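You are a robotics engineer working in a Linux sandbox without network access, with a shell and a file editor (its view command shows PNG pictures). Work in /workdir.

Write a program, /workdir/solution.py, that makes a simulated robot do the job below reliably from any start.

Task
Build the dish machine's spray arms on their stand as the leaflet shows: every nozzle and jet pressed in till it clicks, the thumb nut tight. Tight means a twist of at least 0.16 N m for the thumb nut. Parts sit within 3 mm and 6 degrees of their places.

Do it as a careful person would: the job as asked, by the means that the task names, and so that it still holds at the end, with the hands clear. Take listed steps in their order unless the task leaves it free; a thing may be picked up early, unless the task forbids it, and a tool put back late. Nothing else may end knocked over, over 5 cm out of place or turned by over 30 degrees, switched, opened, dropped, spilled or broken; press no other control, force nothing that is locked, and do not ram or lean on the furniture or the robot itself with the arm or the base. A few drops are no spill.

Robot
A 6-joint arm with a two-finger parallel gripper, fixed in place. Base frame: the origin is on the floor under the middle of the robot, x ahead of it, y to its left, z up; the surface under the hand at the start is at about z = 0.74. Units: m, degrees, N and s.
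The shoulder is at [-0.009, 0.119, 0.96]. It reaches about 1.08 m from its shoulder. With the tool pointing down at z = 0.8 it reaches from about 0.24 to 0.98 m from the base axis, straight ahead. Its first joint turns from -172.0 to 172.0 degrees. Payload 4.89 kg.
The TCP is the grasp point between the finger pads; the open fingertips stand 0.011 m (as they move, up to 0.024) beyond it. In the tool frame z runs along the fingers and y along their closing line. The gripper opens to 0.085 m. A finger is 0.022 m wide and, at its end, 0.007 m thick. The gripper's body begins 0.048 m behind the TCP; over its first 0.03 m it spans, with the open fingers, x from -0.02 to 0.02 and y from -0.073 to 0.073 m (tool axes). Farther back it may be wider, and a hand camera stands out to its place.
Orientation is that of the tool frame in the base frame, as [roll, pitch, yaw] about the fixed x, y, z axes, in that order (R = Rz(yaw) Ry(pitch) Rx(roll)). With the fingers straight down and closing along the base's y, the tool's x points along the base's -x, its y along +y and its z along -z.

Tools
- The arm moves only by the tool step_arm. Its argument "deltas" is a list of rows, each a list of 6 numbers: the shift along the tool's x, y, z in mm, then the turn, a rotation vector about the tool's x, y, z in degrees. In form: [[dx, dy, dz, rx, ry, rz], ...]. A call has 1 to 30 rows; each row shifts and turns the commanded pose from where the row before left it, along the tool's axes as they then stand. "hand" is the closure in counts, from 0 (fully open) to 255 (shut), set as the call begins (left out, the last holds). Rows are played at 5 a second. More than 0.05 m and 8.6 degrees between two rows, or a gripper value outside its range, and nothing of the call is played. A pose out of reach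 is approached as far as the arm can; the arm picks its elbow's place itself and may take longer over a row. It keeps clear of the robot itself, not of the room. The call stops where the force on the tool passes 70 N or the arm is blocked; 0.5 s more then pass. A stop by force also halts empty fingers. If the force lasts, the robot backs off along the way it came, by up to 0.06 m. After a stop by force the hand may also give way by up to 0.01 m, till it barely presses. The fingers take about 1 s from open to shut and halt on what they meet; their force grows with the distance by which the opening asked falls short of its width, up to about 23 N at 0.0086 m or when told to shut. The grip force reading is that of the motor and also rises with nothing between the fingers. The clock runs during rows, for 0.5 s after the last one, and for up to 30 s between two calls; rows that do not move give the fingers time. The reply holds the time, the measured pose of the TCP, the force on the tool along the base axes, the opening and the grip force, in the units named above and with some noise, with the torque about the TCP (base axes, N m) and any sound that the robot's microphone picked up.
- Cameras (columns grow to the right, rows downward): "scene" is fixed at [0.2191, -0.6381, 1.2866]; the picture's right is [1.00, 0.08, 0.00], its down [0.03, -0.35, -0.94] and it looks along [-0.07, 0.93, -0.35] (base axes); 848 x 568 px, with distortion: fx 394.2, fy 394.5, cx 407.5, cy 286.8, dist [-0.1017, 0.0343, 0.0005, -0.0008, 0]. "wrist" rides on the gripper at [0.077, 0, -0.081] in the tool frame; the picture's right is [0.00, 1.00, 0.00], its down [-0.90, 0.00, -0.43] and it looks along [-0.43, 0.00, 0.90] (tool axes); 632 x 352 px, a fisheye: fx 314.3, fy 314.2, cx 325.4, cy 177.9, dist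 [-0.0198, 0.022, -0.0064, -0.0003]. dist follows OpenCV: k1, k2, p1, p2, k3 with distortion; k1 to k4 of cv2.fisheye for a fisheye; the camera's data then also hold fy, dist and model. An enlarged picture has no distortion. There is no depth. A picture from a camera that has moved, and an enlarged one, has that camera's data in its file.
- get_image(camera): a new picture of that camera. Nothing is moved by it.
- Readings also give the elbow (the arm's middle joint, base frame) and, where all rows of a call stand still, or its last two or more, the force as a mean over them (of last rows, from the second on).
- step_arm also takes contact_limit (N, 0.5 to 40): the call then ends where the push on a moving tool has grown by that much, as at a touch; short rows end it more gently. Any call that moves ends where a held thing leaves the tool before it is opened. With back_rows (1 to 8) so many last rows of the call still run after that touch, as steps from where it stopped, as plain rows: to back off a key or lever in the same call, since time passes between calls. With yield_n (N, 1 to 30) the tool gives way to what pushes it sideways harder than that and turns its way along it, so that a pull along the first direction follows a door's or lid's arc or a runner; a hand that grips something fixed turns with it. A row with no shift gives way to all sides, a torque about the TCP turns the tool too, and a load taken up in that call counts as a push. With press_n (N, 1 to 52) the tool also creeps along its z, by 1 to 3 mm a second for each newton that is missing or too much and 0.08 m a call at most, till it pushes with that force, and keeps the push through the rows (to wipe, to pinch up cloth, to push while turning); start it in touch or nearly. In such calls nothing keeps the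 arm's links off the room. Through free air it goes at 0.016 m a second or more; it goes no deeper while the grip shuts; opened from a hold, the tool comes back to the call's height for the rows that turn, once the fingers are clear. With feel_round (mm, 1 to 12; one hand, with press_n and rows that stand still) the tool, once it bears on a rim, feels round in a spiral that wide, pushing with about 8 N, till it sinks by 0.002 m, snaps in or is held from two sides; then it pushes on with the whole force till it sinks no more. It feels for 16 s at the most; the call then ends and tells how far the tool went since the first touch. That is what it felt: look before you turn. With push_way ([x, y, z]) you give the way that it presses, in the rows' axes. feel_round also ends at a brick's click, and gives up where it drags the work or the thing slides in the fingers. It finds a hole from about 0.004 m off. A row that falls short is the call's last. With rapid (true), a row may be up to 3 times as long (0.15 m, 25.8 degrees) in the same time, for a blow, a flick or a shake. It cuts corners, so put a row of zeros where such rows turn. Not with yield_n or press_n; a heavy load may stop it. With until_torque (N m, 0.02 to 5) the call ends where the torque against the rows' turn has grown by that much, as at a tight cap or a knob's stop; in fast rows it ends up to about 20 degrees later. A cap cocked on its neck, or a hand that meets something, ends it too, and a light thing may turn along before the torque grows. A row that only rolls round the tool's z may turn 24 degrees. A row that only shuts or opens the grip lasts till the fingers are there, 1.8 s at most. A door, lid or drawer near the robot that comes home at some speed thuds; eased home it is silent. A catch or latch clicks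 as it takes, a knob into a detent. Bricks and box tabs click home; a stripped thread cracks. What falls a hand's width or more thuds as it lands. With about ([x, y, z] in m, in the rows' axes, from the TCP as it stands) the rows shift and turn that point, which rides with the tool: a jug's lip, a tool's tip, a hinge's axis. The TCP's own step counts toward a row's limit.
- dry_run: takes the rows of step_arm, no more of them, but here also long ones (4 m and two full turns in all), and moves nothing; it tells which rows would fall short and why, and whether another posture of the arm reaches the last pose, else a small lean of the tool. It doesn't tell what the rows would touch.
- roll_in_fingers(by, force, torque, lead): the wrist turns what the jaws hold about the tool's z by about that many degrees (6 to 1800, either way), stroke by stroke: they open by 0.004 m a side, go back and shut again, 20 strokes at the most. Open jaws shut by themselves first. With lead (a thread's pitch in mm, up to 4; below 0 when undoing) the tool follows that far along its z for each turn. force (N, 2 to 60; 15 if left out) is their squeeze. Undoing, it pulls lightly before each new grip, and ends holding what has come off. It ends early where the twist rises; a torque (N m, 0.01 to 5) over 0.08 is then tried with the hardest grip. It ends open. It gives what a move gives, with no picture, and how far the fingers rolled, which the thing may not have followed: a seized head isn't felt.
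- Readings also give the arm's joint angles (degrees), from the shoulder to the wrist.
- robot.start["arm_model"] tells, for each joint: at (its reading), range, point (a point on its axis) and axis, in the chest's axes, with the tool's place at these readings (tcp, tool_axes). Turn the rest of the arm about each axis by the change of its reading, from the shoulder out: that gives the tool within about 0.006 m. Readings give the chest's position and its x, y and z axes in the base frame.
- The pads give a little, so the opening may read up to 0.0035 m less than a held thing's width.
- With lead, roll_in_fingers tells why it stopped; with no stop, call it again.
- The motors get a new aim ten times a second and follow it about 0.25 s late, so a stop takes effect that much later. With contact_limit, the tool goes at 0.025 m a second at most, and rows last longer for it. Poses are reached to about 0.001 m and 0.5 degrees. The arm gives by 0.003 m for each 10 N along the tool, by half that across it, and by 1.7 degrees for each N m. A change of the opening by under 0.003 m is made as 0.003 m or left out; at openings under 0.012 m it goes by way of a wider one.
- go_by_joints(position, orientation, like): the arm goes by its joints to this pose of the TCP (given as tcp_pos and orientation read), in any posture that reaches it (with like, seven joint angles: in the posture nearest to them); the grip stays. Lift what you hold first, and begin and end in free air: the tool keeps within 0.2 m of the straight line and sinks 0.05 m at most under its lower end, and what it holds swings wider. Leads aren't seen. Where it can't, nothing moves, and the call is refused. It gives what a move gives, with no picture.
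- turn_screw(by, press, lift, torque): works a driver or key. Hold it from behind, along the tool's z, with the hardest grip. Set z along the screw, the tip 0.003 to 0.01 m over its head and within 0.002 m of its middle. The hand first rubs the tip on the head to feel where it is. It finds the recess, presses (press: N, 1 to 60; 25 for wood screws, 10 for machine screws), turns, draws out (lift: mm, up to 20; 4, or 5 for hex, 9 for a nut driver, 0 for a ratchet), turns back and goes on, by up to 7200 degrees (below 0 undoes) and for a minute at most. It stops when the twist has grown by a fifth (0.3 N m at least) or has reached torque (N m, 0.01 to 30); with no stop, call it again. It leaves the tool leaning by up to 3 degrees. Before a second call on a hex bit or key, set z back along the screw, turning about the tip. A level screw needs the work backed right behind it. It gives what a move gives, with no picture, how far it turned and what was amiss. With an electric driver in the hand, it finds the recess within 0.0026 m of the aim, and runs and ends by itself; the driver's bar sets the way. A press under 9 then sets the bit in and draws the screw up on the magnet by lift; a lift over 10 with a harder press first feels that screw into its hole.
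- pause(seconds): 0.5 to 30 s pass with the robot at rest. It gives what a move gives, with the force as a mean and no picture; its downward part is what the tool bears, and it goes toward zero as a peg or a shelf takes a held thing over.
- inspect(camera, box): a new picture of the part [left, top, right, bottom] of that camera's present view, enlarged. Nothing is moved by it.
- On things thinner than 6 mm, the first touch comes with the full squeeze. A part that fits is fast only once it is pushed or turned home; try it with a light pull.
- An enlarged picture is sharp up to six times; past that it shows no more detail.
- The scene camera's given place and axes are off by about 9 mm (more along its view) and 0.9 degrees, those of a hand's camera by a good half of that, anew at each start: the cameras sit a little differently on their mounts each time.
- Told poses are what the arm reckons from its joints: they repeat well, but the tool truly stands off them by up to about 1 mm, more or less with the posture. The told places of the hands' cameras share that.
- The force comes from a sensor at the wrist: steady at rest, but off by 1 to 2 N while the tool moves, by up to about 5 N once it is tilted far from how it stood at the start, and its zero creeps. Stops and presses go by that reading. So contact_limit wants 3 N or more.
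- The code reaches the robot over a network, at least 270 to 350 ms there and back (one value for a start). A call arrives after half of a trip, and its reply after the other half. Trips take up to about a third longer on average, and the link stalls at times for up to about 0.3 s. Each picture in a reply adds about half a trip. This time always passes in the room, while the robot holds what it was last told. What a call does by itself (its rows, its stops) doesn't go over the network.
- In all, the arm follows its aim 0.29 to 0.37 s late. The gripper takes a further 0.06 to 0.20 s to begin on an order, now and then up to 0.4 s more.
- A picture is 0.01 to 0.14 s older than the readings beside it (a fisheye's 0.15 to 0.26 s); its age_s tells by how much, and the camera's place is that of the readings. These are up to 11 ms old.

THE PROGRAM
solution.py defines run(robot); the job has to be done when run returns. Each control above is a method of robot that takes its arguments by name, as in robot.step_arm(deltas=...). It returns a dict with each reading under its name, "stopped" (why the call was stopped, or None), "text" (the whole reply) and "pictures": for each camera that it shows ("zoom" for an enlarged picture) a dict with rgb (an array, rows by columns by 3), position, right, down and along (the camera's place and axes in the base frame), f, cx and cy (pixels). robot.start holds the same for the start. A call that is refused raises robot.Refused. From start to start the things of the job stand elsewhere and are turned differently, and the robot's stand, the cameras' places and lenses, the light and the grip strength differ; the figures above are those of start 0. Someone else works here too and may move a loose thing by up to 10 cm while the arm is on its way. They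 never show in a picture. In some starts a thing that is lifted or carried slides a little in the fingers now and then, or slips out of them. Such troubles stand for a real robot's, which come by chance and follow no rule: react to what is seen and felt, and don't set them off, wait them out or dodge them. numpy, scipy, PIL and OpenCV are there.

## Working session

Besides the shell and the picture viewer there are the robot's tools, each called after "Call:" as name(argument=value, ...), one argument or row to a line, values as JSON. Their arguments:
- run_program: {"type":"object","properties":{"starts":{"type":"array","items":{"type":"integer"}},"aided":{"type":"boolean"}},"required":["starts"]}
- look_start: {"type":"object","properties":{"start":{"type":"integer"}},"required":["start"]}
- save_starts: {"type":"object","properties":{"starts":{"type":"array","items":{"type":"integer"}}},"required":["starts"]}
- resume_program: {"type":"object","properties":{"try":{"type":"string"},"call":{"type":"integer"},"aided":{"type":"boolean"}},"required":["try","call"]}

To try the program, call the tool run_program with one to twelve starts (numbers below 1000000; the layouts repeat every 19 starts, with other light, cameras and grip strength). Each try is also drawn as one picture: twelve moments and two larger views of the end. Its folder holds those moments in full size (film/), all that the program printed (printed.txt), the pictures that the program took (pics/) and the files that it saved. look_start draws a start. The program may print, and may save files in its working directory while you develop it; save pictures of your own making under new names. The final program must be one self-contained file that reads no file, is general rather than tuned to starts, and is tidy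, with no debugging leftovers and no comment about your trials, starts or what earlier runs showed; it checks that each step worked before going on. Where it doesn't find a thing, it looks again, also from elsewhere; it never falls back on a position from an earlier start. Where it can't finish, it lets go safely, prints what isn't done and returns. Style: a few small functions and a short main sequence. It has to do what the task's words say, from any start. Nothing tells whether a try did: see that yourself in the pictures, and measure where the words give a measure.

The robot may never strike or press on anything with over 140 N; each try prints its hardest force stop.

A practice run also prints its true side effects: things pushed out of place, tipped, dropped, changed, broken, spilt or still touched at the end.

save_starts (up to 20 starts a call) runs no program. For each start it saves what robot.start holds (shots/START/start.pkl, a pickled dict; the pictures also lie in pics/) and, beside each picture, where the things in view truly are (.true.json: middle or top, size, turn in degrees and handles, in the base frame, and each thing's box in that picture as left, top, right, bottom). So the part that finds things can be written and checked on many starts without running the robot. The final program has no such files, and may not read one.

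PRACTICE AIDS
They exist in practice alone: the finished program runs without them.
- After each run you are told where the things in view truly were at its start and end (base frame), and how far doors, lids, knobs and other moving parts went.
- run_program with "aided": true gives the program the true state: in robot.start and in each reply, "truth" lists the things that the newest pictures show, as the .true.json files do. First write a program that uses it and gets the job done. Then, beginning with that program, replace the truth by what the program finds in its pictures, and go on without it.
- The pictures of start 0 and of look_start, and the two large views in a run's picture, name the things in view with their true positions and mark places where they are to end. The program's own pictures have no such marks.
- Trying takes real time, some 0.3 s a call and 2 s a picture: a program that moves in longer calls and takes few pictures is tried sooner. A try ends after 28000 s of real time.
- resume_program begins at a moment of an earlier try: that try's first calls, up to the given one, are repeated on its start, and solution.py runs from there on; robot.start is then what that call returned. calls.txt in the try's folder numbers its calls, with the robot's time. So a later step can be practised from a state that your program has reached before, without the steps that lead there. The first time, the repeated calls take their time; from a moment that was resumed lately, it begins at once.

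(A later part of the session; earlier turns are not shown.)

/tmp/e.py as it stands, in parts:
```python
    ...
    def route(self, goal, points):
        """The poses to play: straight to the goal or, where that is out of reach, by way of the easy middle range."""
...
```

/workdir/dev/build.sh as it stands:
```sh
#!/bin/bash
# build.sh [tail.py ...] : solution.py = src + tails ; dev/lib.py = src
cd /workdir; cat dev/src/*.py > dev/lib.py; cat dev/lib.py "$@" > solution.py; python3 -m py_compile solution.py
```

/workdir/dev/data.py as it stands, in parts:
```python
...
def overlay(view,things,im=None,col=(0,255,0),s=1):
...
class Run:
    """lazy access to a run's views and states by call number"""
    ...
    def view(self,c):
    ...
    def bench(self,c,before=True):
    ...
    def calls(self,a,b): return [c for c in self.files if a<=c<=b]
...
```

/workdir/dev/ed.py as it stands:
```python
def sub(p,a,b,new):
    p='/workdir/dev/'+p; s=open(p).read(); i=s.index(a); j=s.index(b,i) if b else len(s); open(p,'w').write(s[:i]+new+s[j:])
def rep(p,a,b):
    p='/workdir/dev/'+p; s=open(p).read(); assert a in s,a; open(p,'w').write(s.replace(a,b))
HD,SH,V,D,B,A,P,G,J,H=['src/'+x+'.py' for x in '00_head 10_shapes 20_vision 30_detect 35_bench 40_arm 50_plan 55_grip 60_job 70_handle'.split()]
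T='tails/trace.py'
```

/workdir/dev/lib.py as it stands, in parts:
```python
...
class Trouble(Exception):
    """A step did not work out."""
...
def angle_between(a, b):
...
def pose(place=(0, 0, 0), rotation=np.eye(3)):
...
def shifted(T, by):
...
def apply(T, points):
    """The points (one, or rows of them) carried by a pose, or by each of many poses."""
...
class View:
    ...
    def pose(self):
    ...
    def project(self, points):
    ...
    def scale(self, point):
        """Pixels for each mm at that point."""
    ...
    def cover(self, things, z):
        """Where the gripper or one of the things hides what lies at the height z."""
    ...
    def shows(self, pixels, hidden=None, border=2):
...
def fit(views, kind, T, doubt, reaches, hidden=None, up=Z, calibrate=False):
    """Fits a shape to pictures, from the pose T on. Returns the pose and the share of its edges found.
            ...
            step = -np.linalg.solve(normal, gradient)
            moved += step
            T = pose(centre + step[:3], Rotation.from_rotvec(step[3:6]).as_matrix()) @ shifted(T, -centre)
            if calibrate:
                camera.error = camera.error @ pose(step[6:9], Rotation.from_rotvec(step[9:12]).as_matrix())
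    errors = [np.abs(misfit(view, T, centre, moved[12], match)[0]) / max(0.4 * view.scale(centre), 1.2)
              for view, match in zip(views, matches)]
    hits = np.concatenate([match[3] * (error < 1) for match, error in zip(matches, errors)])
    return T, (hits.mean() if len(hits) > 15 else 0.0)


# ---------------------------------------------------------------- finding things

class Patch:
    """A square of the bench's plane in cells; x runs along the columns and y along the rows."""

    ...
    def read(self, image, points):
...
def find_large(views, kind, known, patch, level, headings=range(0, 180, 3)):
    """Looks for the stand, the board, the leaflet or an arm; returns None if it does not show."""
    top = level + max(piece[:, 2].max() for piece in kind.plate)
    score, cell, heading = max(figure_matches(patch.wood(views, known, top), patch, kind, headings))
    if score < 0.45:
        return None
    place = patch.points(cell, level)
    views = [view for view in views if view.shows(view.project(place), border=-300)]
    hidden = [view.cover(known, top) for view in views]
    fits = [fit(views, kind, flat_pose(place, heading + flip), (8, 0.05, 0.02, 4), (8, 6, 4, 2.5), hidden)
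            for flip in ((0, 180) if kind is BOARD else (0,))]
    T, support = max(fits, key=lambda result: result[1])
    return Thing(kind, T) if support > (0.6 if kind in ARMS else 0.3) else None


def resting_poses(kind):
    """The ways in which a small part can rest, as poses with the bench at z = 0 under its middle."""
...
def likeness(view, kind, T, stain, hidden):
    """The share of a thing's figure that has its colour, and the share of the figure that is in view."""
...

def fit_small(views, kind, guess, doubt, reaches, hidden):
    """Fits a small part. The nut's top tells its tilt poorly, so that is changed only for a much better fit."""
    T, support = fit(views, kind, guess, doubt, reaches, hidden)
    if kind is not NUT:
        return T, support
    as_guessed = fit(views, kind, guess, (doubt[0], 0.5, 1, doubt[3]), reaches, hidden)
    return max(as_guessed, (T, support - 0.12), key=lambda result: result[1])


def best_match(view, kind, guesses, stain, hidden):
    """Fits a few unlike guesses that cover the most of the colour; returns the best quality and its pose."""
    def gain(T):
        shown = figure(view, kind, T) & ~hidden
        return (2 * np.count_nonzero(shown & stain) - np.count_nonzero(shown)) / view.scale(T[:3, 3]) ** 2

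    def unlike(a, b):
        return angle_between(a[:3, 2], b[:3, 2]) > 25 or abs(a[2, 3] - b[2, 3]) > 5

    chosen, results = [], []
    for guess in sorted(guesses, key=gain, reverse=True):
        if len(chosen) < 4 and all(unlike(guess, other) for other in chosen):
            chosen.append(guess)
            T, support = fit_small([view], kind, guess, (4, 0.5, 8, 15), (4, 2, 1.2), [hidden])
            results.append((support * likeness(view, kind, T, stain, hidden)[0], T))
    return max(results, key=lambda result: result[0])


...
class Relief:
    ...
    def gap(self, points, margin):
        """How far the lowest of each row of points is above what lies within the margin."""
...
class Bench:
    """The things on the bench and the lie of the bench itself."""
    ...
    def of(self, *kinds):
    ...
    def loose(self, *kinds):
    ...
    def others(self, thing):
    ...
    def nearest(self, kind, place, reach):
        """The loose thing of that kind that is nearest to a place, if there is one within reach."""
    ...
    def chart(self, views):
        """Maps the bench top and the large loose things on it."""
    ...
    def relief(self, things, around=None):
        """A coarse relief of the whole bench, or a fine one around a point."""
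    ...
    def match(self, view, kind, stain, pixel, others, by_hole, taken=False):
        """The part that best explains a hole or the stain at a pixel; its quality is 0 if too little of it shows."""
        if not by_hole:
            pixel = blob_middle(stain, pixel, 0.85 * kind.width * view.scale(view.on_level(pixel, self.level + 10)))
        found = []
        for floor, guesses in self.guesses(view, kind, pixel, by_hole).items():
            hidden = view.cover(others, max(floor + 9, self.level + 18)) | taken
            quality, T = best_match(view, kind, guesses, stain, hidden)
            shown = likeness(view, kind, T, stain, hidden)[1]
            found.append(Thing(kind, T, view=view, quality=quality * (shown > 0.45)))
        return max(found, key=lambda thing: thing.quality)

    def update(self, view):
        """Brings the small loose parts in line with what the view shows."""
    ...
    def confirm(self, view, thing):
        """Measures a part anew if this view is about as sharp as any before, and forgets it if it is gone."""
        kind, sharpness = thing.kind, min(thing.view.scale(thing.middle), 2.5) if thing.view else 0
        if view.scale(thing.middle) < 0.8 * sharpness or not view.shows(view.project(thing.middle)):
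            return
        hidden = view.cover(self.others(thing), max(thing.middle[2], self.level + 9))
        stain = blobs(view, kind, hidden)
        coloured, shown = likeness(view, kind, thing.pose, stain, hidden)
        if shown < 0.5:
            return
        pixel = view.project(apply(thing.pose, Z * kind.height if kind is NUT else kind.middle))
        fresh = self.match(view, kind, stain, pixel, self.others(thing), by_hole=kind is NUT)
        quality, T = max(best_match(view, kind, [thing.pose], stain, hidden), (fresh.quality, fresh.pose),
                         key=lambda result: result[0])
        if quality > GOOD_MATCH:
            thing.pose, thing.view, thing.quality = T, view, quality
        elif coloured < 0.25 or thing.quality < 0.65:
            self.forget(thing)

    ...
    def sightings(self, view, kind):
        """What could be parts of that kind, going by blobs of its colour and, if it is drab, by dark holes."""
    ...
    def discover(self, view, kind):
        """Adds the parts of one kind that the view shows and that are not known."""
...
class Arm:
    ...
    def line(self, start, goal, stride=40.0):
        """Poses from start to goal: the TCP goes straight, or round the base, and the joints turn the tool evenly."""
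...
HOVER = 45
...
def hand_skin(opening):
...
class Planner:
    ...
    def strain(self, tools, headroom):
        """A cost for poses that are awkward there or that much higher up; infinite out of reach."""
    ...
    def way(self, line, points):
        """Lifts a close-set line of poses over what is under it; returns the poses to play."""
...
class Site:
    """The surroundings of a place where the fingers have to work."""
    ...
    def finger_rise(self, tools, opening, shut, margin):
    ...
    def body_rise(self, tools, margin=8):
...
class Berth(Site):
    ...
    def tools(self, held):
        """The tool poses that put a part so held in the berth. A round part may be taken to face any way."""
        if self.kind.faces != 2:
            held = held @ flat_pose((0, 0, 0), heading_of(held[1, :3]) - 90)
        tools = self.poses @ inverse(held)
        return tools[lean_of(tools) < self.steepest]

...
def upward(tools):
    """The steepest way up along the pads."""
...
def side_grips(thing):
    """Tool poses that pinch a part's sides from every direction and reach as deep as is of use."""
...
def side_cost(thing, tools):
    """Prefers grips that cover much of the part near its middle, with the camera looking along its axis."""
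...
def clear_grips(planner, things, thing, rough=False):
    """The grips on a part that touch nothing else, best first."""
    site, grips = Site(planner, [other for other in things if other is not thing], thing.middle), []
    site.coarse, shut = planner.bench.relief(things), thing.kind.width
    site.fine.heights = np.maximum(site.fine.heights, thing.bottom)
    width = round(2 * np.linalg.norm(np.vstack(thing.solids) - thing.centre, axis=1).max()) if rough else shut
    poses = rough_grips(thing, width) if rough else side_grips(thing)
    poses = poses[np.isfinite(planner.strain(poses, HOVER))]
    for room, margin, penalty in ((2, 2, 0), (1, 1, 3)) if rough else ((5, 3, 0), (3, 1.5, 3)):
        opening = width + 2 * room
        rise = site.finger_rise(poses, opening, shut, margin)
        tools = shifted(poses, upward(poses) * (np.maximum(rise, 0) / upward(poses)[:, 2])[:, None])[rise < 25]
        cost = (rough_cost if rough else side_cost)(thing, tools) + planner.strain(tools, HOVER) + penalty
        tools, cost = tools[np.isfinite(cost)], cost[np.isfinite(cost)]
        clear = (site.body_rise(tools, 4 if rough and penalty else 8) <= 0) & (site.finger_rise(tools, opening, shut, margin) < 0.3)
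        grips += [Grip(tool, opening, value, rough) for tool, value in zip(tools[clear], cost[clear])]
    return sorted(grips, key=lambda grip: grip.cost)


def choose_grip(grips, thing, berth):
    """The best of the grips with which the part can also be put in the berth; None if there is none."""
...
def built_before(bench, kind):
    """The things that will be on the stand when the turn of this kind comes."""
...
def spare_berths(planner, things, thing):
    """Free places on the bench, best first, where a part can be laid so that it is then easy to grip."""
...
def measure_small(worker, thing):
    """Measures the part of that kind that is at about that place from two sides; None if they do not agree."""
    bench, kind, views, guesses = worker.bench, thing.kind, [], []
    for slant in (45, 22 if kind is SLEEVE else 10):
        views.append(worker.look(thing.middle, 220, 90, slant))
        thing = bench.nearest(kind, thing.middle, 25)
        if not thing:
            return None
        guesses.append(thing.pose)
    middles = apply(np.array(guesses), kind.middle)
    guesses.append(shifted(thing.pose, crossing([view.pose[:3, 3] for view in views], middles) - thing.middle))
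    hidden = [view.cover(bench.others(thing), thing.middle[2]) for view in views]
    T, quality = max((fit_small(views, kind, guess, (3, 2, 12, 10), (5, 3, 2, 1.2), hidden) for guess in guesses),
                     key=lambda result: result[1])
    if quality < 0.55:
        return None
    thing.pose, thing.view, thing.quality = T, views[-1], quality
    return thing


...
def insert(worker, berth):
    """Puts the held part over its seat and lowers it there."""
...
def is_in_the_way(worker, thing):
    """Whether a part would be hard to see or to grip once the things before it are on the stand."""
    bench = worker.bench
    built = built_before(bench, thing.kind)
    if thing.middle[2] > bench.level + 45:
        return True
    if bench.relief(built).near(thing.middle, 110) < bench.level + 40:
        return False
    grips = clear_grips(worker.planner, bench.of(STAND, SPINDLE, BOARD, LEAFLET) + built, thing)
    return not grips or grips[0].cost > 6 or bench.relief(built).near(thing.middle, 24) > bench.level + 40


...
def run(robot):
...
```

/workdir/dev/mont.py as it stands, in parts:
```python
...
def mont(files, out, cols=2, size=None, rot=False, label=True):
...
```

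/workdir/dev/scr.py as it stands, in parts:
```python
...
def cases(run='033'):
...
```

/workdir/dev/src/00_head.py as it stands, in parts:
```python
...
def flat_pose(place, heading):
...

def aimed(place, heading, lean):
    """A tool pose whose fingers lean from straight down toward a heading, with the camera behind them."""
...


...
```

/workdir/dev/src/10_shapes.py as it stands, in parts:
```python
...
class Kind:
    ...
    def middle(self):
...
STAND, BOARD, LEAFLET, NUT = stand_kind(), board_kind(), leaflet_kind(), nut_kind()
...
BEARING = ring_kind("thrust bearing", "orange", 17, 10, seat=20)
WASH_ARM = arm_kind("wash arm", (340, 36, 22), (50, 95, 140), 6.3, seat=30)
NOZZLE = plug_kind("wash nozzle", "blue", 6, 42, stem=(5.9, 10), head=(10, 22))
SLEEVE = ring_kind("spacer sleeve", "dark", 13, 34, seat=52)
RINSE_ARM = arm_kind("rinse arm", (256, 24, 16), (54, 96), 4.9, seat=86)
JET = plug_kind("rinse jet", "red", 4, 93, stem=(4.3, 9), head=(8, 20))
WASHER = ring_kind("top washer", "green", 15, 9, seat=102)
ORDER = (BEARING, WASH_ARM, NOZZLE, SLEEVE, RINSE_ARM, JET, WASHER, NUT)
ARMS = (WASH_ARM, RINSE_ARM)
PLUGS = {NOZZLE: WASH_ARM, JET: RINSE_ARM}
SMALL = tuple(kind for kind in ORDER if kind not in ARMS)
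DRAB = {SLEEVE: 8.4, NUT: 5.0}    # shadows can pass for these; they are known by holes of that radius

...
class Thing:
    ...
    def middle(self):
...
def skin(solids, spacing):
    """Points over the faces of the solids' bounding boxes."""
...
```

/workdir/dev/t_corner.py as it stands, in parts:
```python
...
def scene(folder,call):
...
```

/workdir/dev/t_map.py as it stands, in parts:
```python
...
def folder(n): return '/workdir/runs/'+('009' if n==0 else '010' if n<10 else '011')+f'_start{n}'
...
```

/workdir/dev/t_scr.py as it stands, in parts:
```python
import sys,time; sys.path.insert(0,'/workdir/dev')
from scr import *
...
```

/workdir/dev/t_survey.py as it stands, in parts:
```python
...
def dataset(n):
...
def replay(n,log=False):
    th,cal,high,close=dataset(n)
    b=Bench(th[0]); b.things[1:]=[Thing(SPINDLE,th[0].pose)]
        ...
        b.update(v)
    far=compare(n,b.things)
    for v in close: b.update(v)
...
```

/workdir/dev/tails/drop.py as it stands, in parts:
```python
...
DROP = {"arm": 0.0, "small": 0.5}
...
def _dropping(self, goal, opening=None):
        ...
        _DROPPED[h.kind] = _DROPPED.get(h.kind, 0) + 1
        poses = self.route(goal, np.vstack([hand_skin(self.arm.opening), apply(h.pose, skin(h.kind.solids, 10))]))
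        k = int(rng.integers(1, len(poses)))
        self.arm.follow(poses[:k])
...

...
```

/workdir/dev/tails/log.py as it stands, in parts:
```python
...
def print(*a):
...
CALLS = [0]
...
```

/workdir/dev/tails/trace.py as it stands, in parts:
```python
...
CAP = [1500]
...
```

```bash
cd /workdir && cat > /tmp/e4.py <<'EOF'
import sys; sys.path.insert(0,'/workdir/dev')
from ed import *
sub(D,'def fit_small(','def best_match(','''def fit_small(views, kind, guess, doubt, reaches, hidden):
    """Fits a small part. The nut's lobes may lie either way, and its tilt is changed only for a much better fit."""
    if kind is not NUT:
        return fit(views, kind, guess, doubt, reaches, hidden)
    untilted = best_fit(fit(views, kind, guess @ spun(heading), (doubt[0], 0.5, 1, doubt[3]), reaches, hidden)
                        for heading in (0, 22.5))
    T, support = fit(views, kind, untilted[0], doubt, reaches, hidden)
    return best_fit([untilted, (T, support - 0.1)])


''')
rep(D,'returns the best quality and its pose','returns the best pose and its quality')
rep(D,'''            results.append((support * likeness(view, kind, T, stain, hidden)[0], T))
    return max(results, key=lambda result: result[0])''','''            results.append((T, support * likeness(view, kind, T, stain, hidden)[0]))
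    return best_fit(results)''')
rep(D,'''    fits = [fit(views, kind, flat_pose(place, heading + flip), (8, 0.05, 0.02, 4), (8, 6, 4, 2.5), hidden)
            for flip in ((0, 180) if kind is BOARD else (0,))]
    T, support = max(fits, key=lambda result: result[1])
''','''    guesses = flat_pose(place, heading + np.array([0, 180] if kind is BOARD else [0]))
    T, support = best_fit(fit(views, kind, guess, (8, 0.05, 0.02, 4), (8, 6, 4, 2.5), hidden) for guess in guesses)
''')
rep(V,'''    return T, (hits.mean() if len(hits) > 15 else 0.0)
''','''    return T, (hits.mean() if len(hits) > 15 else 0.0)


def best_fit(fits):
    """The best of some pairs of a pose and its quality."""
    return max(fits, key=lambda pair: pair[1])
''')
rep(HD,'''def aimed(place''','''def spun(heading):
    return flat_pose((0, 0, 0), heading)


def aimed(place''')
rep(B,'quality, T = best_match(view, kind, guesses, stain, hidden)','T, quality = best_match(view, kind, guesses, stain, hidden)')
rep(B,'''        quality, T = max(best_match(view, kind, [thing.pose], stain, hidden), (fresh.quality, fresh.pose),
                         key=lambda result: result[0])
''','''        T, quality = best_fit([best_match(view, kind, [thing.pose], stain, hidden), (fresh.pose, fresh.quality)])
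''')
rep(J,'''    T, quality = max((fit_small(views, kind, guess, (3, 2, 12, 10), (5, 3, 2, 1.2), hidden) for guess in guesses),
                     key=lambda result: result[1])
''','''    T, quality = best_fit(fit_small(views, kind, guess, (3, 2, 12, 10), (5, 3, 2, 1.2), hidden) for guess in guesses)
''')
import re,glob
for f in glob.glob('/workdir/dev/src/*.py'):
    s=open(f).read()
    if not f.endswith('00_head.py'): s=s.replace('flat_pose((0, 0, 0), ','spun(')
    open(f,'w').write(s)
EOF
python3 /tmp/e4.py; dev/build.sh; python3 dev/t_scr.py | grep nut; sed -i 's/stain,b.level)/NUT,stain,b.level)/; s/b.things)$/b.things,True)/' /tmp/n1.py; cat > /tmp/n1.py <<'EOF'
import sys,time; sys.path.insert(0,'/workdir/dev')
from data import *
r=Run('031_start6')
for c in r.calls(1176,1250):
    v=r.view(c); b=r.bench(1177); b.things=[t for t in b.things if t.kind is not NUT]
    true=np.array([619,-526,765.])
    if not v.shows(v.project(true)): continue
    b.discover(v,NUT)
    print(c,'scale %.1f'%v.scale(true),[f'{t.middle} q{t.quality:.2f} ax {t.axis*57}' for t in b.of(NUT)])
EOF
python3 /tmp/n1.py
```

```text
rt0 thumb nut 71/15/1 72/15/1 86/9/2 76/15/0 79/15/1 68/15/1 76/15/1 86/15/1 76/15/0 79/15/0 |75/15/0 73/15/1 92/15/1 97/15/1 100/15/1 89/15/1 91/15/1 89/15/1 false 0 cpu 9
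rt1 thumb nut 85/15/1 89/15/1 81/15/1 82/15/0 72/15/2 84/15/1 85/15/2 80/15/0 84/15/0 |82/15/0 81/15/1 100/15/1 97/15/1 100/15/0 94/15/1 98/15/1 96/15/0 false 1 cpu 8
t10 thumb nut 89/15/2 84/15/2 92/15/2 87/15/1 88/15/2 91/15/1 90/15/1 92/15/2 90/15/1 95/15/1 |91/15/0 94/15/3 97/15/3 96/15/3 100/15/4 98/16/1 98/15/4 98/15/3 false 0 cpu 7
t12 thumb nut 91/15/0 96/15/0 92/15/1 92/15/0 - 81/15/0 92/15/1 84/15/1 90/15/1 |91/15/0 91/15/1 100/15/1 98/15/0 99/15/1 100/15/1 95/15/1 89/15/0 false 0 cpu 8
rt4 thumb nut 98/15/1 98/15/1 96/15/1 96/15/0 - 92/15/0 97/15/1 91/15/0 |96/15/0 92/15/1 99/15/0 98/15/0 100/15/0 96/15/1 100/15/0 99/15/0 false 0 cpu 10
rt5 thumb nut 81/17/1 |78/17/1 86/17/1 88/17/0 91/17/0 90/17/1 75/17/1 85/17/1 82/17/1 false 1 cpu 12
rt6 thumb nut 100/15/0 97/15/1 98/15/1 94/15/0 - 93/15/1 99/15/1 88/15/0 91/15/0 |96/15/1 98/15/1 95/15/1 90/15/1 99/15/1 87/15/0 98/15/1 93/15/0 false 0 cpu 8
rt7 thumb nut 85/15/1 73/15/0 75/15/3 87/15/1 74/15/2 85/15/1 83/15/1 80/15/2 64/15/1 |80/15/1 85/15/4 78/15/3 81/16/8 87/16/8 91/15/2 95/15/5 87/15/8 false 0 cpu 10
1176 scale 1.7 ['[ 616.7 -525.   757.5] q0.45 ax [14.1 -7.8 54.7]']
1178 scale 1.6 ['[ 614.2 -533.   757.6] q0.87 ax [ 1.  31.6 47.4]']
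1180 scale 1.6 ['[ 616.  -531.9  757.5] q0.61 ax [ 1.1 27.3 50. ]']
1182 scale 1.4 ['[ 620.3 -532.9  757.8] q0.75 ax [ 2.1 28.4 49.4]', '[ 708.7 -540.4  757.7] q0.50 ax [-12.7  10.1  54.6]']
1188 scale 0.8 ['[ 620.4 -530.9  757.5] q0.75 ax [ 1.8 25.5 50.9]']
1189 scale 1.2 ['[ 620.7 -531.9  757.6] q0.78 ax [ 1.5 29.1 49. ]']
1191 scale 0.8 ['[ 619.3 -532.5  757.7] q0.81 ax [ 2.1 27.5 49.9]']
1200 scale 3.2 ['[ 620.5 -525.5  757.2] q0.68 ax [-8.4 -5.  56.1]']
1202 scale 3.6 []
1204 scale 3.6 ['[ 619.2 -528.4  757.2] q0.50 ax [ 1.6 27.2 50.1]']
1206 scale 3.6 []
1208 scale 3.6 ['[ 618.6 -529.   757.1] q0.76 ax [ 0.4 30.4 48.2]']
1210 scale 3.6 []
1212 scale 3.6 ['[ 618.8 -526.1  757.1] q0.75 ax [ 0.4 -1.1 57. ]']
1219 scale 1.7 []
1221 scale 1.7 []
1223 scale 1.7 ['[ 700.3 -498.1  757.6] q0.48 ax [ 0.3  0.2 57. ]', '[ 701.9 -544.4  757.6] q0.46 ax [ 0.1  0.6 57. ]']
1225 scale 2.9 ['[ 617.5 -530.4  757.5] q0.45 ax [-0.4 24.1 51.7]']
1227 scale 1.7 ['[ 702.7 -552.1  757.5] q0.45 ax [ 0.9 -0.6 57. ]']
1229 scale 2.9 []
1232 scale 0.9 ['[ 624.1 -528.6  757.6] q0.60 ax [-3.7 18.1 53.9]']
1235 scale 0.8 ['[ 620.9 -531.7  757.5] q0.72 ax [ 0.6 24.6 51.4]']
1236 scale 1.2 ['[ 621.1 -532.3  757.5] q0.79 ax [ 0.8 28.5 49.4]']
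1238 scale 0.9 ['[ 619.2 -532.3  757.6] q0.77 ax [ 0.1 25.2 51.1]']
1247 scale 2.9 ['[ 619.3 -529.   757.8] q0.72 ax [-0.5 15.1 55. ]']
```

```bash
cd /workdir && cat > /tmp/n8.py <<'EOF'
import sys,time; sys.path.insert(0,'/workdir/dev')
from scr import *
class W:
    def __init__(s,r,b,calls): s.r,s.bench,s.calls=r,b,list(calls)
    def look(s,*a,**k):
        v=s.r.view(s.calls.pop(0)); s.bench.update(v); return v
def th(t): return t and f'{t.middle} ax {t.axis*57} q{t.quality:.2f}'
r=Run('031_start6')
for pair in ((1202,1204),(1206,1208),(1210,1212)):
    b=r.bench(1177); b.things=[t for t in b.things if t.kind is not NUT]; b.discover(r.view(1191),NUT)
    print(pair,th(measure_small(W(r,b,pair),b.of(NUT)[0])))
for c in (819,1090,1095,1104):
    pair=r.calls(c-3,c); b=r.bench(pair[0]); print(pair,th(b.loose(JET)[0]),'->',th(measure_small(W(r,b,pair),b.loose(JET)[0])))
for r,k,p,far,near in cases():
    o=[]
    for pair in (near[4:6],near[6:8]):
        b=r.bench(near[0]); b.things=[t for t in b.things if t.kind not in SMALL]
        for c in far[-6:]+near[3:4]: 
            v=r.view(c)
            for t in b.loose(k): b.confirm(v,t)
            b.discover(v,k)
        t=b.nearest(k,p+15*Z,35)
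        o.append(th(t and measure_small(W(r,b,pair),t)))
    print(r.folder[-3:],k.name,p,o)
EOF
python3 /tmp/n8.py
```

```text
(1202, 1204) [ 619.4 -529.4  760.3] ax [-0.4 30.2 48.4] q0.71
(1206, 1208) [ 618.4 -528.6  754.1] ax [ 0.7 30.5 48.2] q0.89
(1210, 1212) [ 619.3 -531.1  757.4] ax [-2.  31.5 47.5] q0.60
[817, 819] [ 615.4 -455.5  754.4] ax [-26.7 -50.3  -2.1] q0.00 -> [ 613.3 -455.   759.7] ax [-28.8 -49.2   0.8] q0.61
[1088, 1090] [ 609.6 -455.6  748.6] ax [-28.3 -49.3   4.3] q0.00 -> None
[1093, 1095] [ 613.3 -452.6  752. ] ax [-29.3 -48.9   0.5] q0.00 -> [ 613.6 -456.7  756.3] ax [-27.2 -49.8  -5.4] q0.58
[1102, 1104] [ 613.6 -456.7  756.3] ax [-27.2 -49.8  -5.4] q0.00 -> [ 613.8 -454.6  765.5] ax [-27.8 -49.6   4.3] q0.95
rt0 thumb nut [519.2 460.1 747.3] ['[518.4 459.5 756.2] ax [-0.  0. 57.] q0.96', '[518.5 459.5 755.7] ax [-0.5  0.1 57. ] q0.94']
rt0 spacer sleeve [821.3 266.6 749.4] ['[821.7 266.4 766. ] ax [-0. -0. 57.] q0.84', '[821.8 266.5 765.6] ax [-0.6  0.1 57. ] q0.82']
rt1 thumb nut [672.5 221.  746.8] ['[673.1 221.8 755.8] ax [-0.1 -0.1 57. ] q0.99', '[672.7 221.9 756.2] ax [-1.   0.9 57. ] q0.98']
rt1 spacer sleeve [803.   45.4 748.8] ['[803.4  45.8 765.5] ax [-0.6  0.2 57. ] q0.80', '[803.1  45.7 766. ] ax [-0.8 -0.  57. ] q0.71']
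t10 thumb nut [ 476.1 -486.4  747.5] ['[ 477.3 -486.2  757.6] ax [ 4.6 -2.4 56.8] q0.98', '[ 477.5 -486.   757.5] ax [ 4.7 -2.2 56.8] q0.99']
t12 thumb nut [660.2 206.2 747.7] ['[660.4 206.2 756.9] ax [-0.4 -1.3 57. ] q0.97', '[660.4 206.1 756.7] ax [ 0.6 -0.4 57. ] q0.92']
t12 spacer sleeve [557.3 274.3 747.7] ['[556.3 271.4 761.4] ax [-10.5 -11.3  54.9] q0.81', '[556.7 271.1 761.1] ax [-10.8 -11.3  54.8] q0.80']
rt4 thumb nut [535.7 218.  747.4] ['[535.3 218.  757.2] ax [-0.7 -0.6 57. ] q0.92', '[535.1 218.3 757.4] ax [-0.2 -0.3 57. ] q0.97']
rt4 spacer sleeve [513.4 295.5 749.4] ['[513.5 297.1 764.1] ax [ 0.9 -4.1 56.8] q0.63', '[513.7 296.2 764.3] ax [-0.5  0.4 57. ] q0.75']
rt5 thumb nut [979.6  68.5 749.1] ['[978.5  68.9 758. ] ax [ 0.2 -0.8 57. ] q0.87', '[978.1  68.3 758.6] ax [ 1.1 -0.6 57. ] q0.80']
rt5 spacer sleeve [925.8   5.  749.1] ['[938.5 -13.9 754.8] ax [-37.8  42.7   0.9] q0.84', '[938.6 -13.6 755. ] ax [-37.5  43.    0.1] q0.98']
rt6 thumb nut [ 561.2 -279.8  746.5] ['[ 561.5 -279.6  755.3] ax [-0.4 -0.4 57. ] q0.89', '[ 560.8 -280.2  756.1] ax [-0.3 -0.7 57. ] q0.95']
rt6 spacer sleeve [ 676.7 -433.   748.6] ['[ 676.3 -432.2  764.9] ax [-0.4  0.  57. ] q0.78', '[ 676.4 -432.4  765.3] ax [-0.5 -1.2 57. ] q0.82']
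rt7 thumb nut [592.1 250.1 747.1] ['[592.2 251.1 756.5] ax [-6.2  4.4 56.5] q0.97', '[592.  251.1 756.2] ax [-5.6  4.4 56.5] q0.89']
rt7 spacer sleeve [574.9 135.7 747.1] ['[574.9 136.3 763.8] ax [-0.5 -0.9 57. ] q0.81', '[574.9 135.3 764.2] ax [ 0.1 -0.8 57. ] q0.64']
```

```bash
cd /workdir && cat > /tmp/e5.py <<'EOF'
import sys; sys.path.insert(0,'/workdir/dev')
from ed import *
rep(B,'hidden = view.cover(self.others(thing), max(thing.middle[2], self.level + 9))','hidden = view.cover(self.others(thing), max(thing.middle[2], self.level + 18))')
EOF
python3 /tmp/e5.py; dev/build.sh; python3 /tmp/n8.py | head -7
```

```text
(1202, 1204) [ 619.4 -529.4  760.3] ax [-0.4 30.2 48.4] q0.71
(1206, 1208) [ 618.4 -528.6  754.1] ax [ 0.7 30.5 48.2] q0.89
(1210, 1212) [ 619.3 -531.1  757.4] ax [-2.  31.5 47.5] q0.60
[817, 819] [ 615.4 -455.5  754.4] ax [-26.7 -50.3  -2.1] q0.00 -> [ 614.2 -454.8  765.8] ax [-27.7 -49.2   7.6] q0.99
[1088, 1090] [ 609.6 -455.6  748.6] ax [-28.3 -49.3   4.3] q0.00 -> [ 613.8 -454.9  766. ] ax [-28.  -49.4   4.9] q0.83
[1093, 1095] [ 613.3 -452.6  752. ] ax [-29.3 -48.9   0.5] q0.00 -> [ 613.7 -454.8  766.1] ax [-28.  -49.3   5.4] q0.88
[1102, 1104] [ 613.6 -456.7  756.3] ax [-27.2 -49.8  -5.4] q0.00 -> [ 613.8 -454.6  765.8] ax [-27.8 -49.3   6.5] q1.00
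```

```bash
cd /workdir && (time python3 dev/t_survey.py > /tmp/survey_after.txt) 2>&1 | grep real; grep near /tmp/survey_after.txt | cut -c1-220; grep -o "MISS[^;]*" /tmp/survey_before.txt /tmp/survey_after.txt; grep -o "FALSE [a-z]* [a-z]*" /tmp/survey_before.txt | sort | uniq -c;  grep -o "FALSE [a-z]* [a-z]*" /tmp/survey_after.txt | sort | uniq -c
```

```text
real	5m5.530s
   near: wash nozzle [756. 245. 750.] d[ 0.7 -0.8  1.9] tilt 107/90 q0.63; | mean [-0.   0.4  1.1] sd [0.4 0.4 0.8] cpu 28
   near: spacer sleeve [972.  50. 757.] d[ 0.6 -1.8  2.6] tilt 7/0 q0.92; | mean [ 0.2 -1.1  2. ] sd [0.6 0.5 0.3] cpu 28
   near: | mean [-0.3 -0.5  0.6] sd [0.3 0.3 0.2] cpu 26
   near: | mean [ 0.2 -0.3  0.9] sd [0.3 0.3 0.3] cpu 28
   near: | mean [ 0.1 -0.1  1. ] sd [0.4 0.4 0.3] cpu 33
   near: | mean [ 0.1 -0.2  0.9] sd [0.4 0.5 0.3] cpu 27
   near: top washer [ 595. -321.  750.] d[ 0.4 -1.3 -4.1] tilt 8/21 q0.71; | mean [-0.  -0.2  0.7] sd [0.4 0.4 1.3] cpu 34
   near: rinse jet [ 833. -138.  748.] d[0.9 0.1 0.3] tilt 76/90 q0.93; FALSE spacer sleeve [1017. -332.  754.] q0.46; | mean [-0.3  0.   0.8] sd [0.4 0.4 0.3] cpu 34
   near: | mean [-0.1  0.3  1. ] sd [0.4 0.3 0.2] cpu 25
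   near: FALSE spacer sleeve [1103. -300.  754.] q0.53; FALSE spacer sleeve [1111. -254.  754.] q0.49; | mean [0.8 0.1 1. ] sd [0.6 0.5 0.3] cpu 28
   near: | mean [ 0.  -0.7  1. ] sd [0.4 0.4 0.3] cpu 37
   near: spacer sleeve [785. 238. 757.] d[ 2.1 -2.4  1.7] tilt 8/0 q0.94; top washer [536. 222. 750.] d[ 0.1 -1.1 -2.8] tilt 18/23 q0.87; FALSE spacer sleeve [462. 351. 759.] q0.50; | mean [ 0.6 -0.6  1. ] sd [0.6 0.7 1.
   near: | mean [0.5 0.3 1.2] sd [0.3 0.4 0.3] cpu 32
   near: | mean [0.4 0.3 1.4] sd [0.5 0.6 0.4] cpu 38
   near: wash nozzle [660. 398. 750.] d[-0.1 -0.1  0. ] tilt 78/90 q0.80; | mean [0.1 0.2 0.7] sd [0.4 0.4 0.2] cpu 37
   near: | mean [ 0.2 -0.1  1.6] sd [0.5 0.6 0.4] cpu 30
   near: | mean [ 0.5 -0.   1.3] sd [0.4 0.5 0.3] cpu 30
   near: rinse jet [757. 205. 748.] d[-1.3  0.9  0.2] tilt 77/90 q0.99; | mean [-0.5  0.2  0.6] sd [0.5 0.7 0.4] cpu 27
   near: | mean [0.2 0.7 1.1] sd [0.3 0.3 0.2] cpu 28
/tmp/survey_after.txt:MISS top washer [562. -85. 744.]
      5 FALSE spacer sleeve
     45 FALSE thumb nut
      9 FALSE spacer sleeve
      4 FALSE thumb nut
```

```bash
cd /workdir && cat > /tmp/w1.py <<'EOF'
import sys; sys.path.insert(0,'/workdir/dev')
from t_survey import *
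th,cal,high,close=dataset(23)
b=Bench(th[0]); b.chart(cal+high); p=np.array([562,-85,744.]); ims=[]
for v in cal+high:
    if not v.shows(v.project(p)): continue
    for t in b.loose(WASHER): b.confirm(v,t)
    s=[(t.middle,round(t.quality,2)) for t in b.sightings(v,WASHER)]
    b.discover(v,WASHER)
    print(v.name,'%.1f'%v.scale(p),s,[(t.middle,round(t.quality,2)) for t in b.of(WASHER)])
    h=int(50*v.scale(p)); ims.append(cv2.getRectSubPix(overlay(v,b.of(BOARD)),(2*h,2*h),tuple(map(float,v.project(p)))))
mont(ims,'v/w1.png',6,260)
EOF
python3 /tmp/w1.py; grep "^23" /tmp/survey_after.txt
```

```text
014 1.0 [] []
026 1.0 [(array([563.2, -85.6, 745.4]), np.float64(0.92))] [(array([563.2, -85.6, 745.4]), np.float64(0.92))]
030 1.0 [] [(array([562.2, -85.3, 745.4]), np.float64(0.83))]
23 far: spacer sleeve [668. 277. 757.] d[ 4.   0.1 -3.1] tilt 110/0 q0.83; MISS top washer [562. -85. 744.]; wash nozzle [819. 191. 750.] d[-3.  -1.2  4.3] tilt 159/90 q0.74; FALSE spacer sleeve [558. -82. 758.] q0.63; FALSE thumb nut [720. 165. 758.] q0.54; 
```

```bash
cd /workdir && cat > /tmp/e6.py <<'EOF'
import sys; sys.path.insert(0,'/workdir/dev')
from ed import *
rep(SH,'SMALL = tuple(kind for kind in ORDER if kind not in ARMS)\n','SMALL = (BEARING, NOZZLE, JET, WASHER, SLEEVE, NUT)\n')
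rep(H,'''    """Whether a part would be hard to see or to grip once the things before it are on the stand."""
    bench = worker.bench
    built = built_before(bench, thing.kind)
    if thing.middle[2] > bench.level + 45:
''','''    """Whether a part lies badly, or would be hard to see or to grip once the things before it are on the stand."""
    bench = worker.bench
    built = built_before(bench, thing.kind)
    if thing.middle[2] > bench.level + 45 or (thing.kind is NUT and angle_between(thing.axis, Z) > 4):
''')
EOF
python3 /tmp/e6.py; dev/build.sh; cat > dev/t_bare.py <<'EOF'
import sys,time; sys.path.insert(0,'/workdir/dev')
from t_corner import *
from multiprocessing import Pool
S={}
def one(seed):
    rng=np.random.default_rng(seed); run=['030_start57','030_start63','030_start60','030_start67'][seed%4]
    if run not in S: S[run]=scene(run,70)
    b,pl=S[run]; b.things=[t for t in b.things if t.kind not in ORDER]
    kind=SMALL[seed//4%6]
    while True:
        x,y=(rng.uniform(-190,190),rng.uniform(-50,50)) if rng.random()<.6 else (rng.uniform(-45,45),rng.uniform(-150,150))
        rests=resting_poses(kind); T=rests[rng.integers(2,len(rests))] if kind in PLUGS else rests[0]@spun(rng.uniform(0,360))
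        t=Thing(kind,b.stand@shifted(T,[x,y,0])); rel=b.relief(b.things,t.middle)
        if rel.near(np.vstack([t.middle,*t.solids]),1.5).max()-b.level>9: continue
        t.pose=shifted(t.pose,Z*(rel.near(t.middle,0)-b.level))
        if rel.gap(np.vstack(t.solids),0)>-0.5: break
    b.things.append(t); res='.'
    for rough in (False,True):
        g=clear_grips(pl,b.things,t,rough)
        if g and any(choose_grip(g,t,x) for x in spare_berths(pl,b.others(t),t)): res='r' if rough else 's'; break
        if g: res='b'
    return kind.name,res,run[-2:],round(x),round(y)
with Pool(2) as p: R=p.map(one,range(int(sys.argv[1])))
for k in SMALL:
    r=[x for x in R if x[0]==k.name]; print(k.name,''.join(sorted(x[1] for x in r)),[x[1:] for x in r if x[1] in '.b'])
EOF
time python3 dev/t_bare.py 480
```

```text
thrust bearing ssssssssssssssssssssssssssssssssssssssssssssssssssssssssssssssssssssssssssssssss []
wash nozzle rrrrrrrrrrrrrrrsssssssssssssssssssssssssssssssssssssssssssssssssssssssssssssssss []
rinse jet .rrrrrrrrrrrrrrrrrrrrrrrrrrsssssssssssssssssssssssssssssssssssssssssssssssssssss [('.', '60', 18, 135)]
top washer ....rrrrssssssssssssssssssssssssssssssssssssssssssssssssssssssssssssssssssssssss [('.', '60', -10, 149), ('.', '60', -9, 39), ('.', '57', 5, -36), ('.', '60', 19, 149)]
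spacer sleeve ssssssssssssssssssssssssssssssssssssssssssssssssssssssssssssssssssssssssssssssss []
thumb nut rrssssssssssssssssssssssssssssssssssssssssssssssssssssssssssssssssssssssssssssss []
real	5m36.117s
user	9m39.347s
sys	0m53.004s
```

```bash
cd /workdir && cat > /tmp/w2.py <<'EOF'
import sys,time; sys.path.insert(0,'/workdir/dev')
from t_corner import *
for run,x,y in (('030_start60',-9,39),('030_start57',5,-36),('030_start60',-10,149)):
    b,pl=scene(run,70); b.things=[t for t in b.things if t.kind not in ORDER]
    t=Thing(WASHER,b.stand@pose((x,y,0))); rel=b.relief(b.things,t.middle); t.pose=shifted(t.pose,Z*(rel.near(t.middle,0)-b.level))
    site=Site(pl,b.things,t.middle); site.fine.heights=np.maximum(site.fine.heights,t.bottom)
    poses=side_grips(t); poses=poses[np.isfinite(pl.strain(poses,HOVER))]
    rise=site.finger_rise(poses,36,30,1.5); tools=shifted(poses,upward(poses)*(np.maximum(rise,0)/upward(poses)[:,2])[:,None])
    c=side_cost(t,tools); ok=np.isfinite(c); br=site.body_rise(tools[ok],8); fr=site.finger_rise(tools[ok],36,30,1.5)
    print(t.middle,len(poses),rise.min(),ok.sum(),'body',br.min(),'finger',fr.min(),((br<=0)&(fr<.3)).sum(), 'body4',site.body_rise(tools[ok],4).min())
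EOF
python3 /tmp/w2.py
```

```text
[417.6 263.4 753.6] 1499 1.0000699974141298 214 body 5.224050432275362 finger -8.199473313652561e-07 0 body4 -25.497348483574
[601.5 396.  753.3] 1683 1.0000302808990682 204 body 10.4118908957048 finger -3.464152644028218e-05 0 body4 -0.046615280498144784
[340.4 185.  745.6] 814 2.4359900310364537 2 body 36.86711683852536 finger 1.590994270372903e-05 0 body4 32.86711683852536
```

```bash
cd /workdir && cat > /tmp/e7.py <<'EOF'
import sys; sys.path.insert(0,'/workdir/dev')
from ed import *
rep(G,'''        clear = (site.body_rise(tools, 4 if rough and penalty else 8) <= 0) & (site.finger_rise(tools, opening, shut, margin) < 0.3)
''','''        clear = site.body_rise(tools, 4 if penalty else 8) <= 0
        clear &= site.finger_rise(tools, opening, shut, margin) < 0.3
''')
rep('tails/drop.py','''        poses = self.route(goal, np.vstack([hand_skin(self.arm.opening), apply(h.pose, skin(h.kind.solids, 10))]))
''','''        poses = self.planner.way([self.arm.aim, *self.arm.line(self.arm.aim, goal, stride=20)], np.vstack([hand_skin(self.arm.opening), apply(h.pose, skin(h.kind.solids, 10))]))
''')
EOF
python3 /tmp/e7.py; cat > dev/tails/armdrop.py <<'EOF'


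DROP.update(arm=1.0, small=0.0)
CAP[0] = 520
_install = install
_recover = recover


def recover(worker, trouble):
    _recover(worker, trouble)
    if "dropped" in str(trouble):
        kind = [k for k in ARMS if k in worker.bench.last_seen][0]
        spot = np.r_[worker.bench.last_seen[kind][:2], worker.bench.level + 20]
        for slant in (12, 45):
            with suppress(Trouble):
                worker.view(spot, 400, 300, slant)
        print(f"[{CALLS[0]}] AFTER DROP {kind.name}")


def install(worker, kind, seat):
    if kind in (BEARING, WASH_ARM, SLEEVE, RINSE_ARM):
        _install(worker, kind, seat)
    if kind is RINSE_ARM:
        raise Trouble("the arms are on")
EOF
dev/build.sh dev/tails/log.py dev/tails/trace.py dev/tails/drop.py dev/tails/armdrop.py
```

```text
(no output)
```

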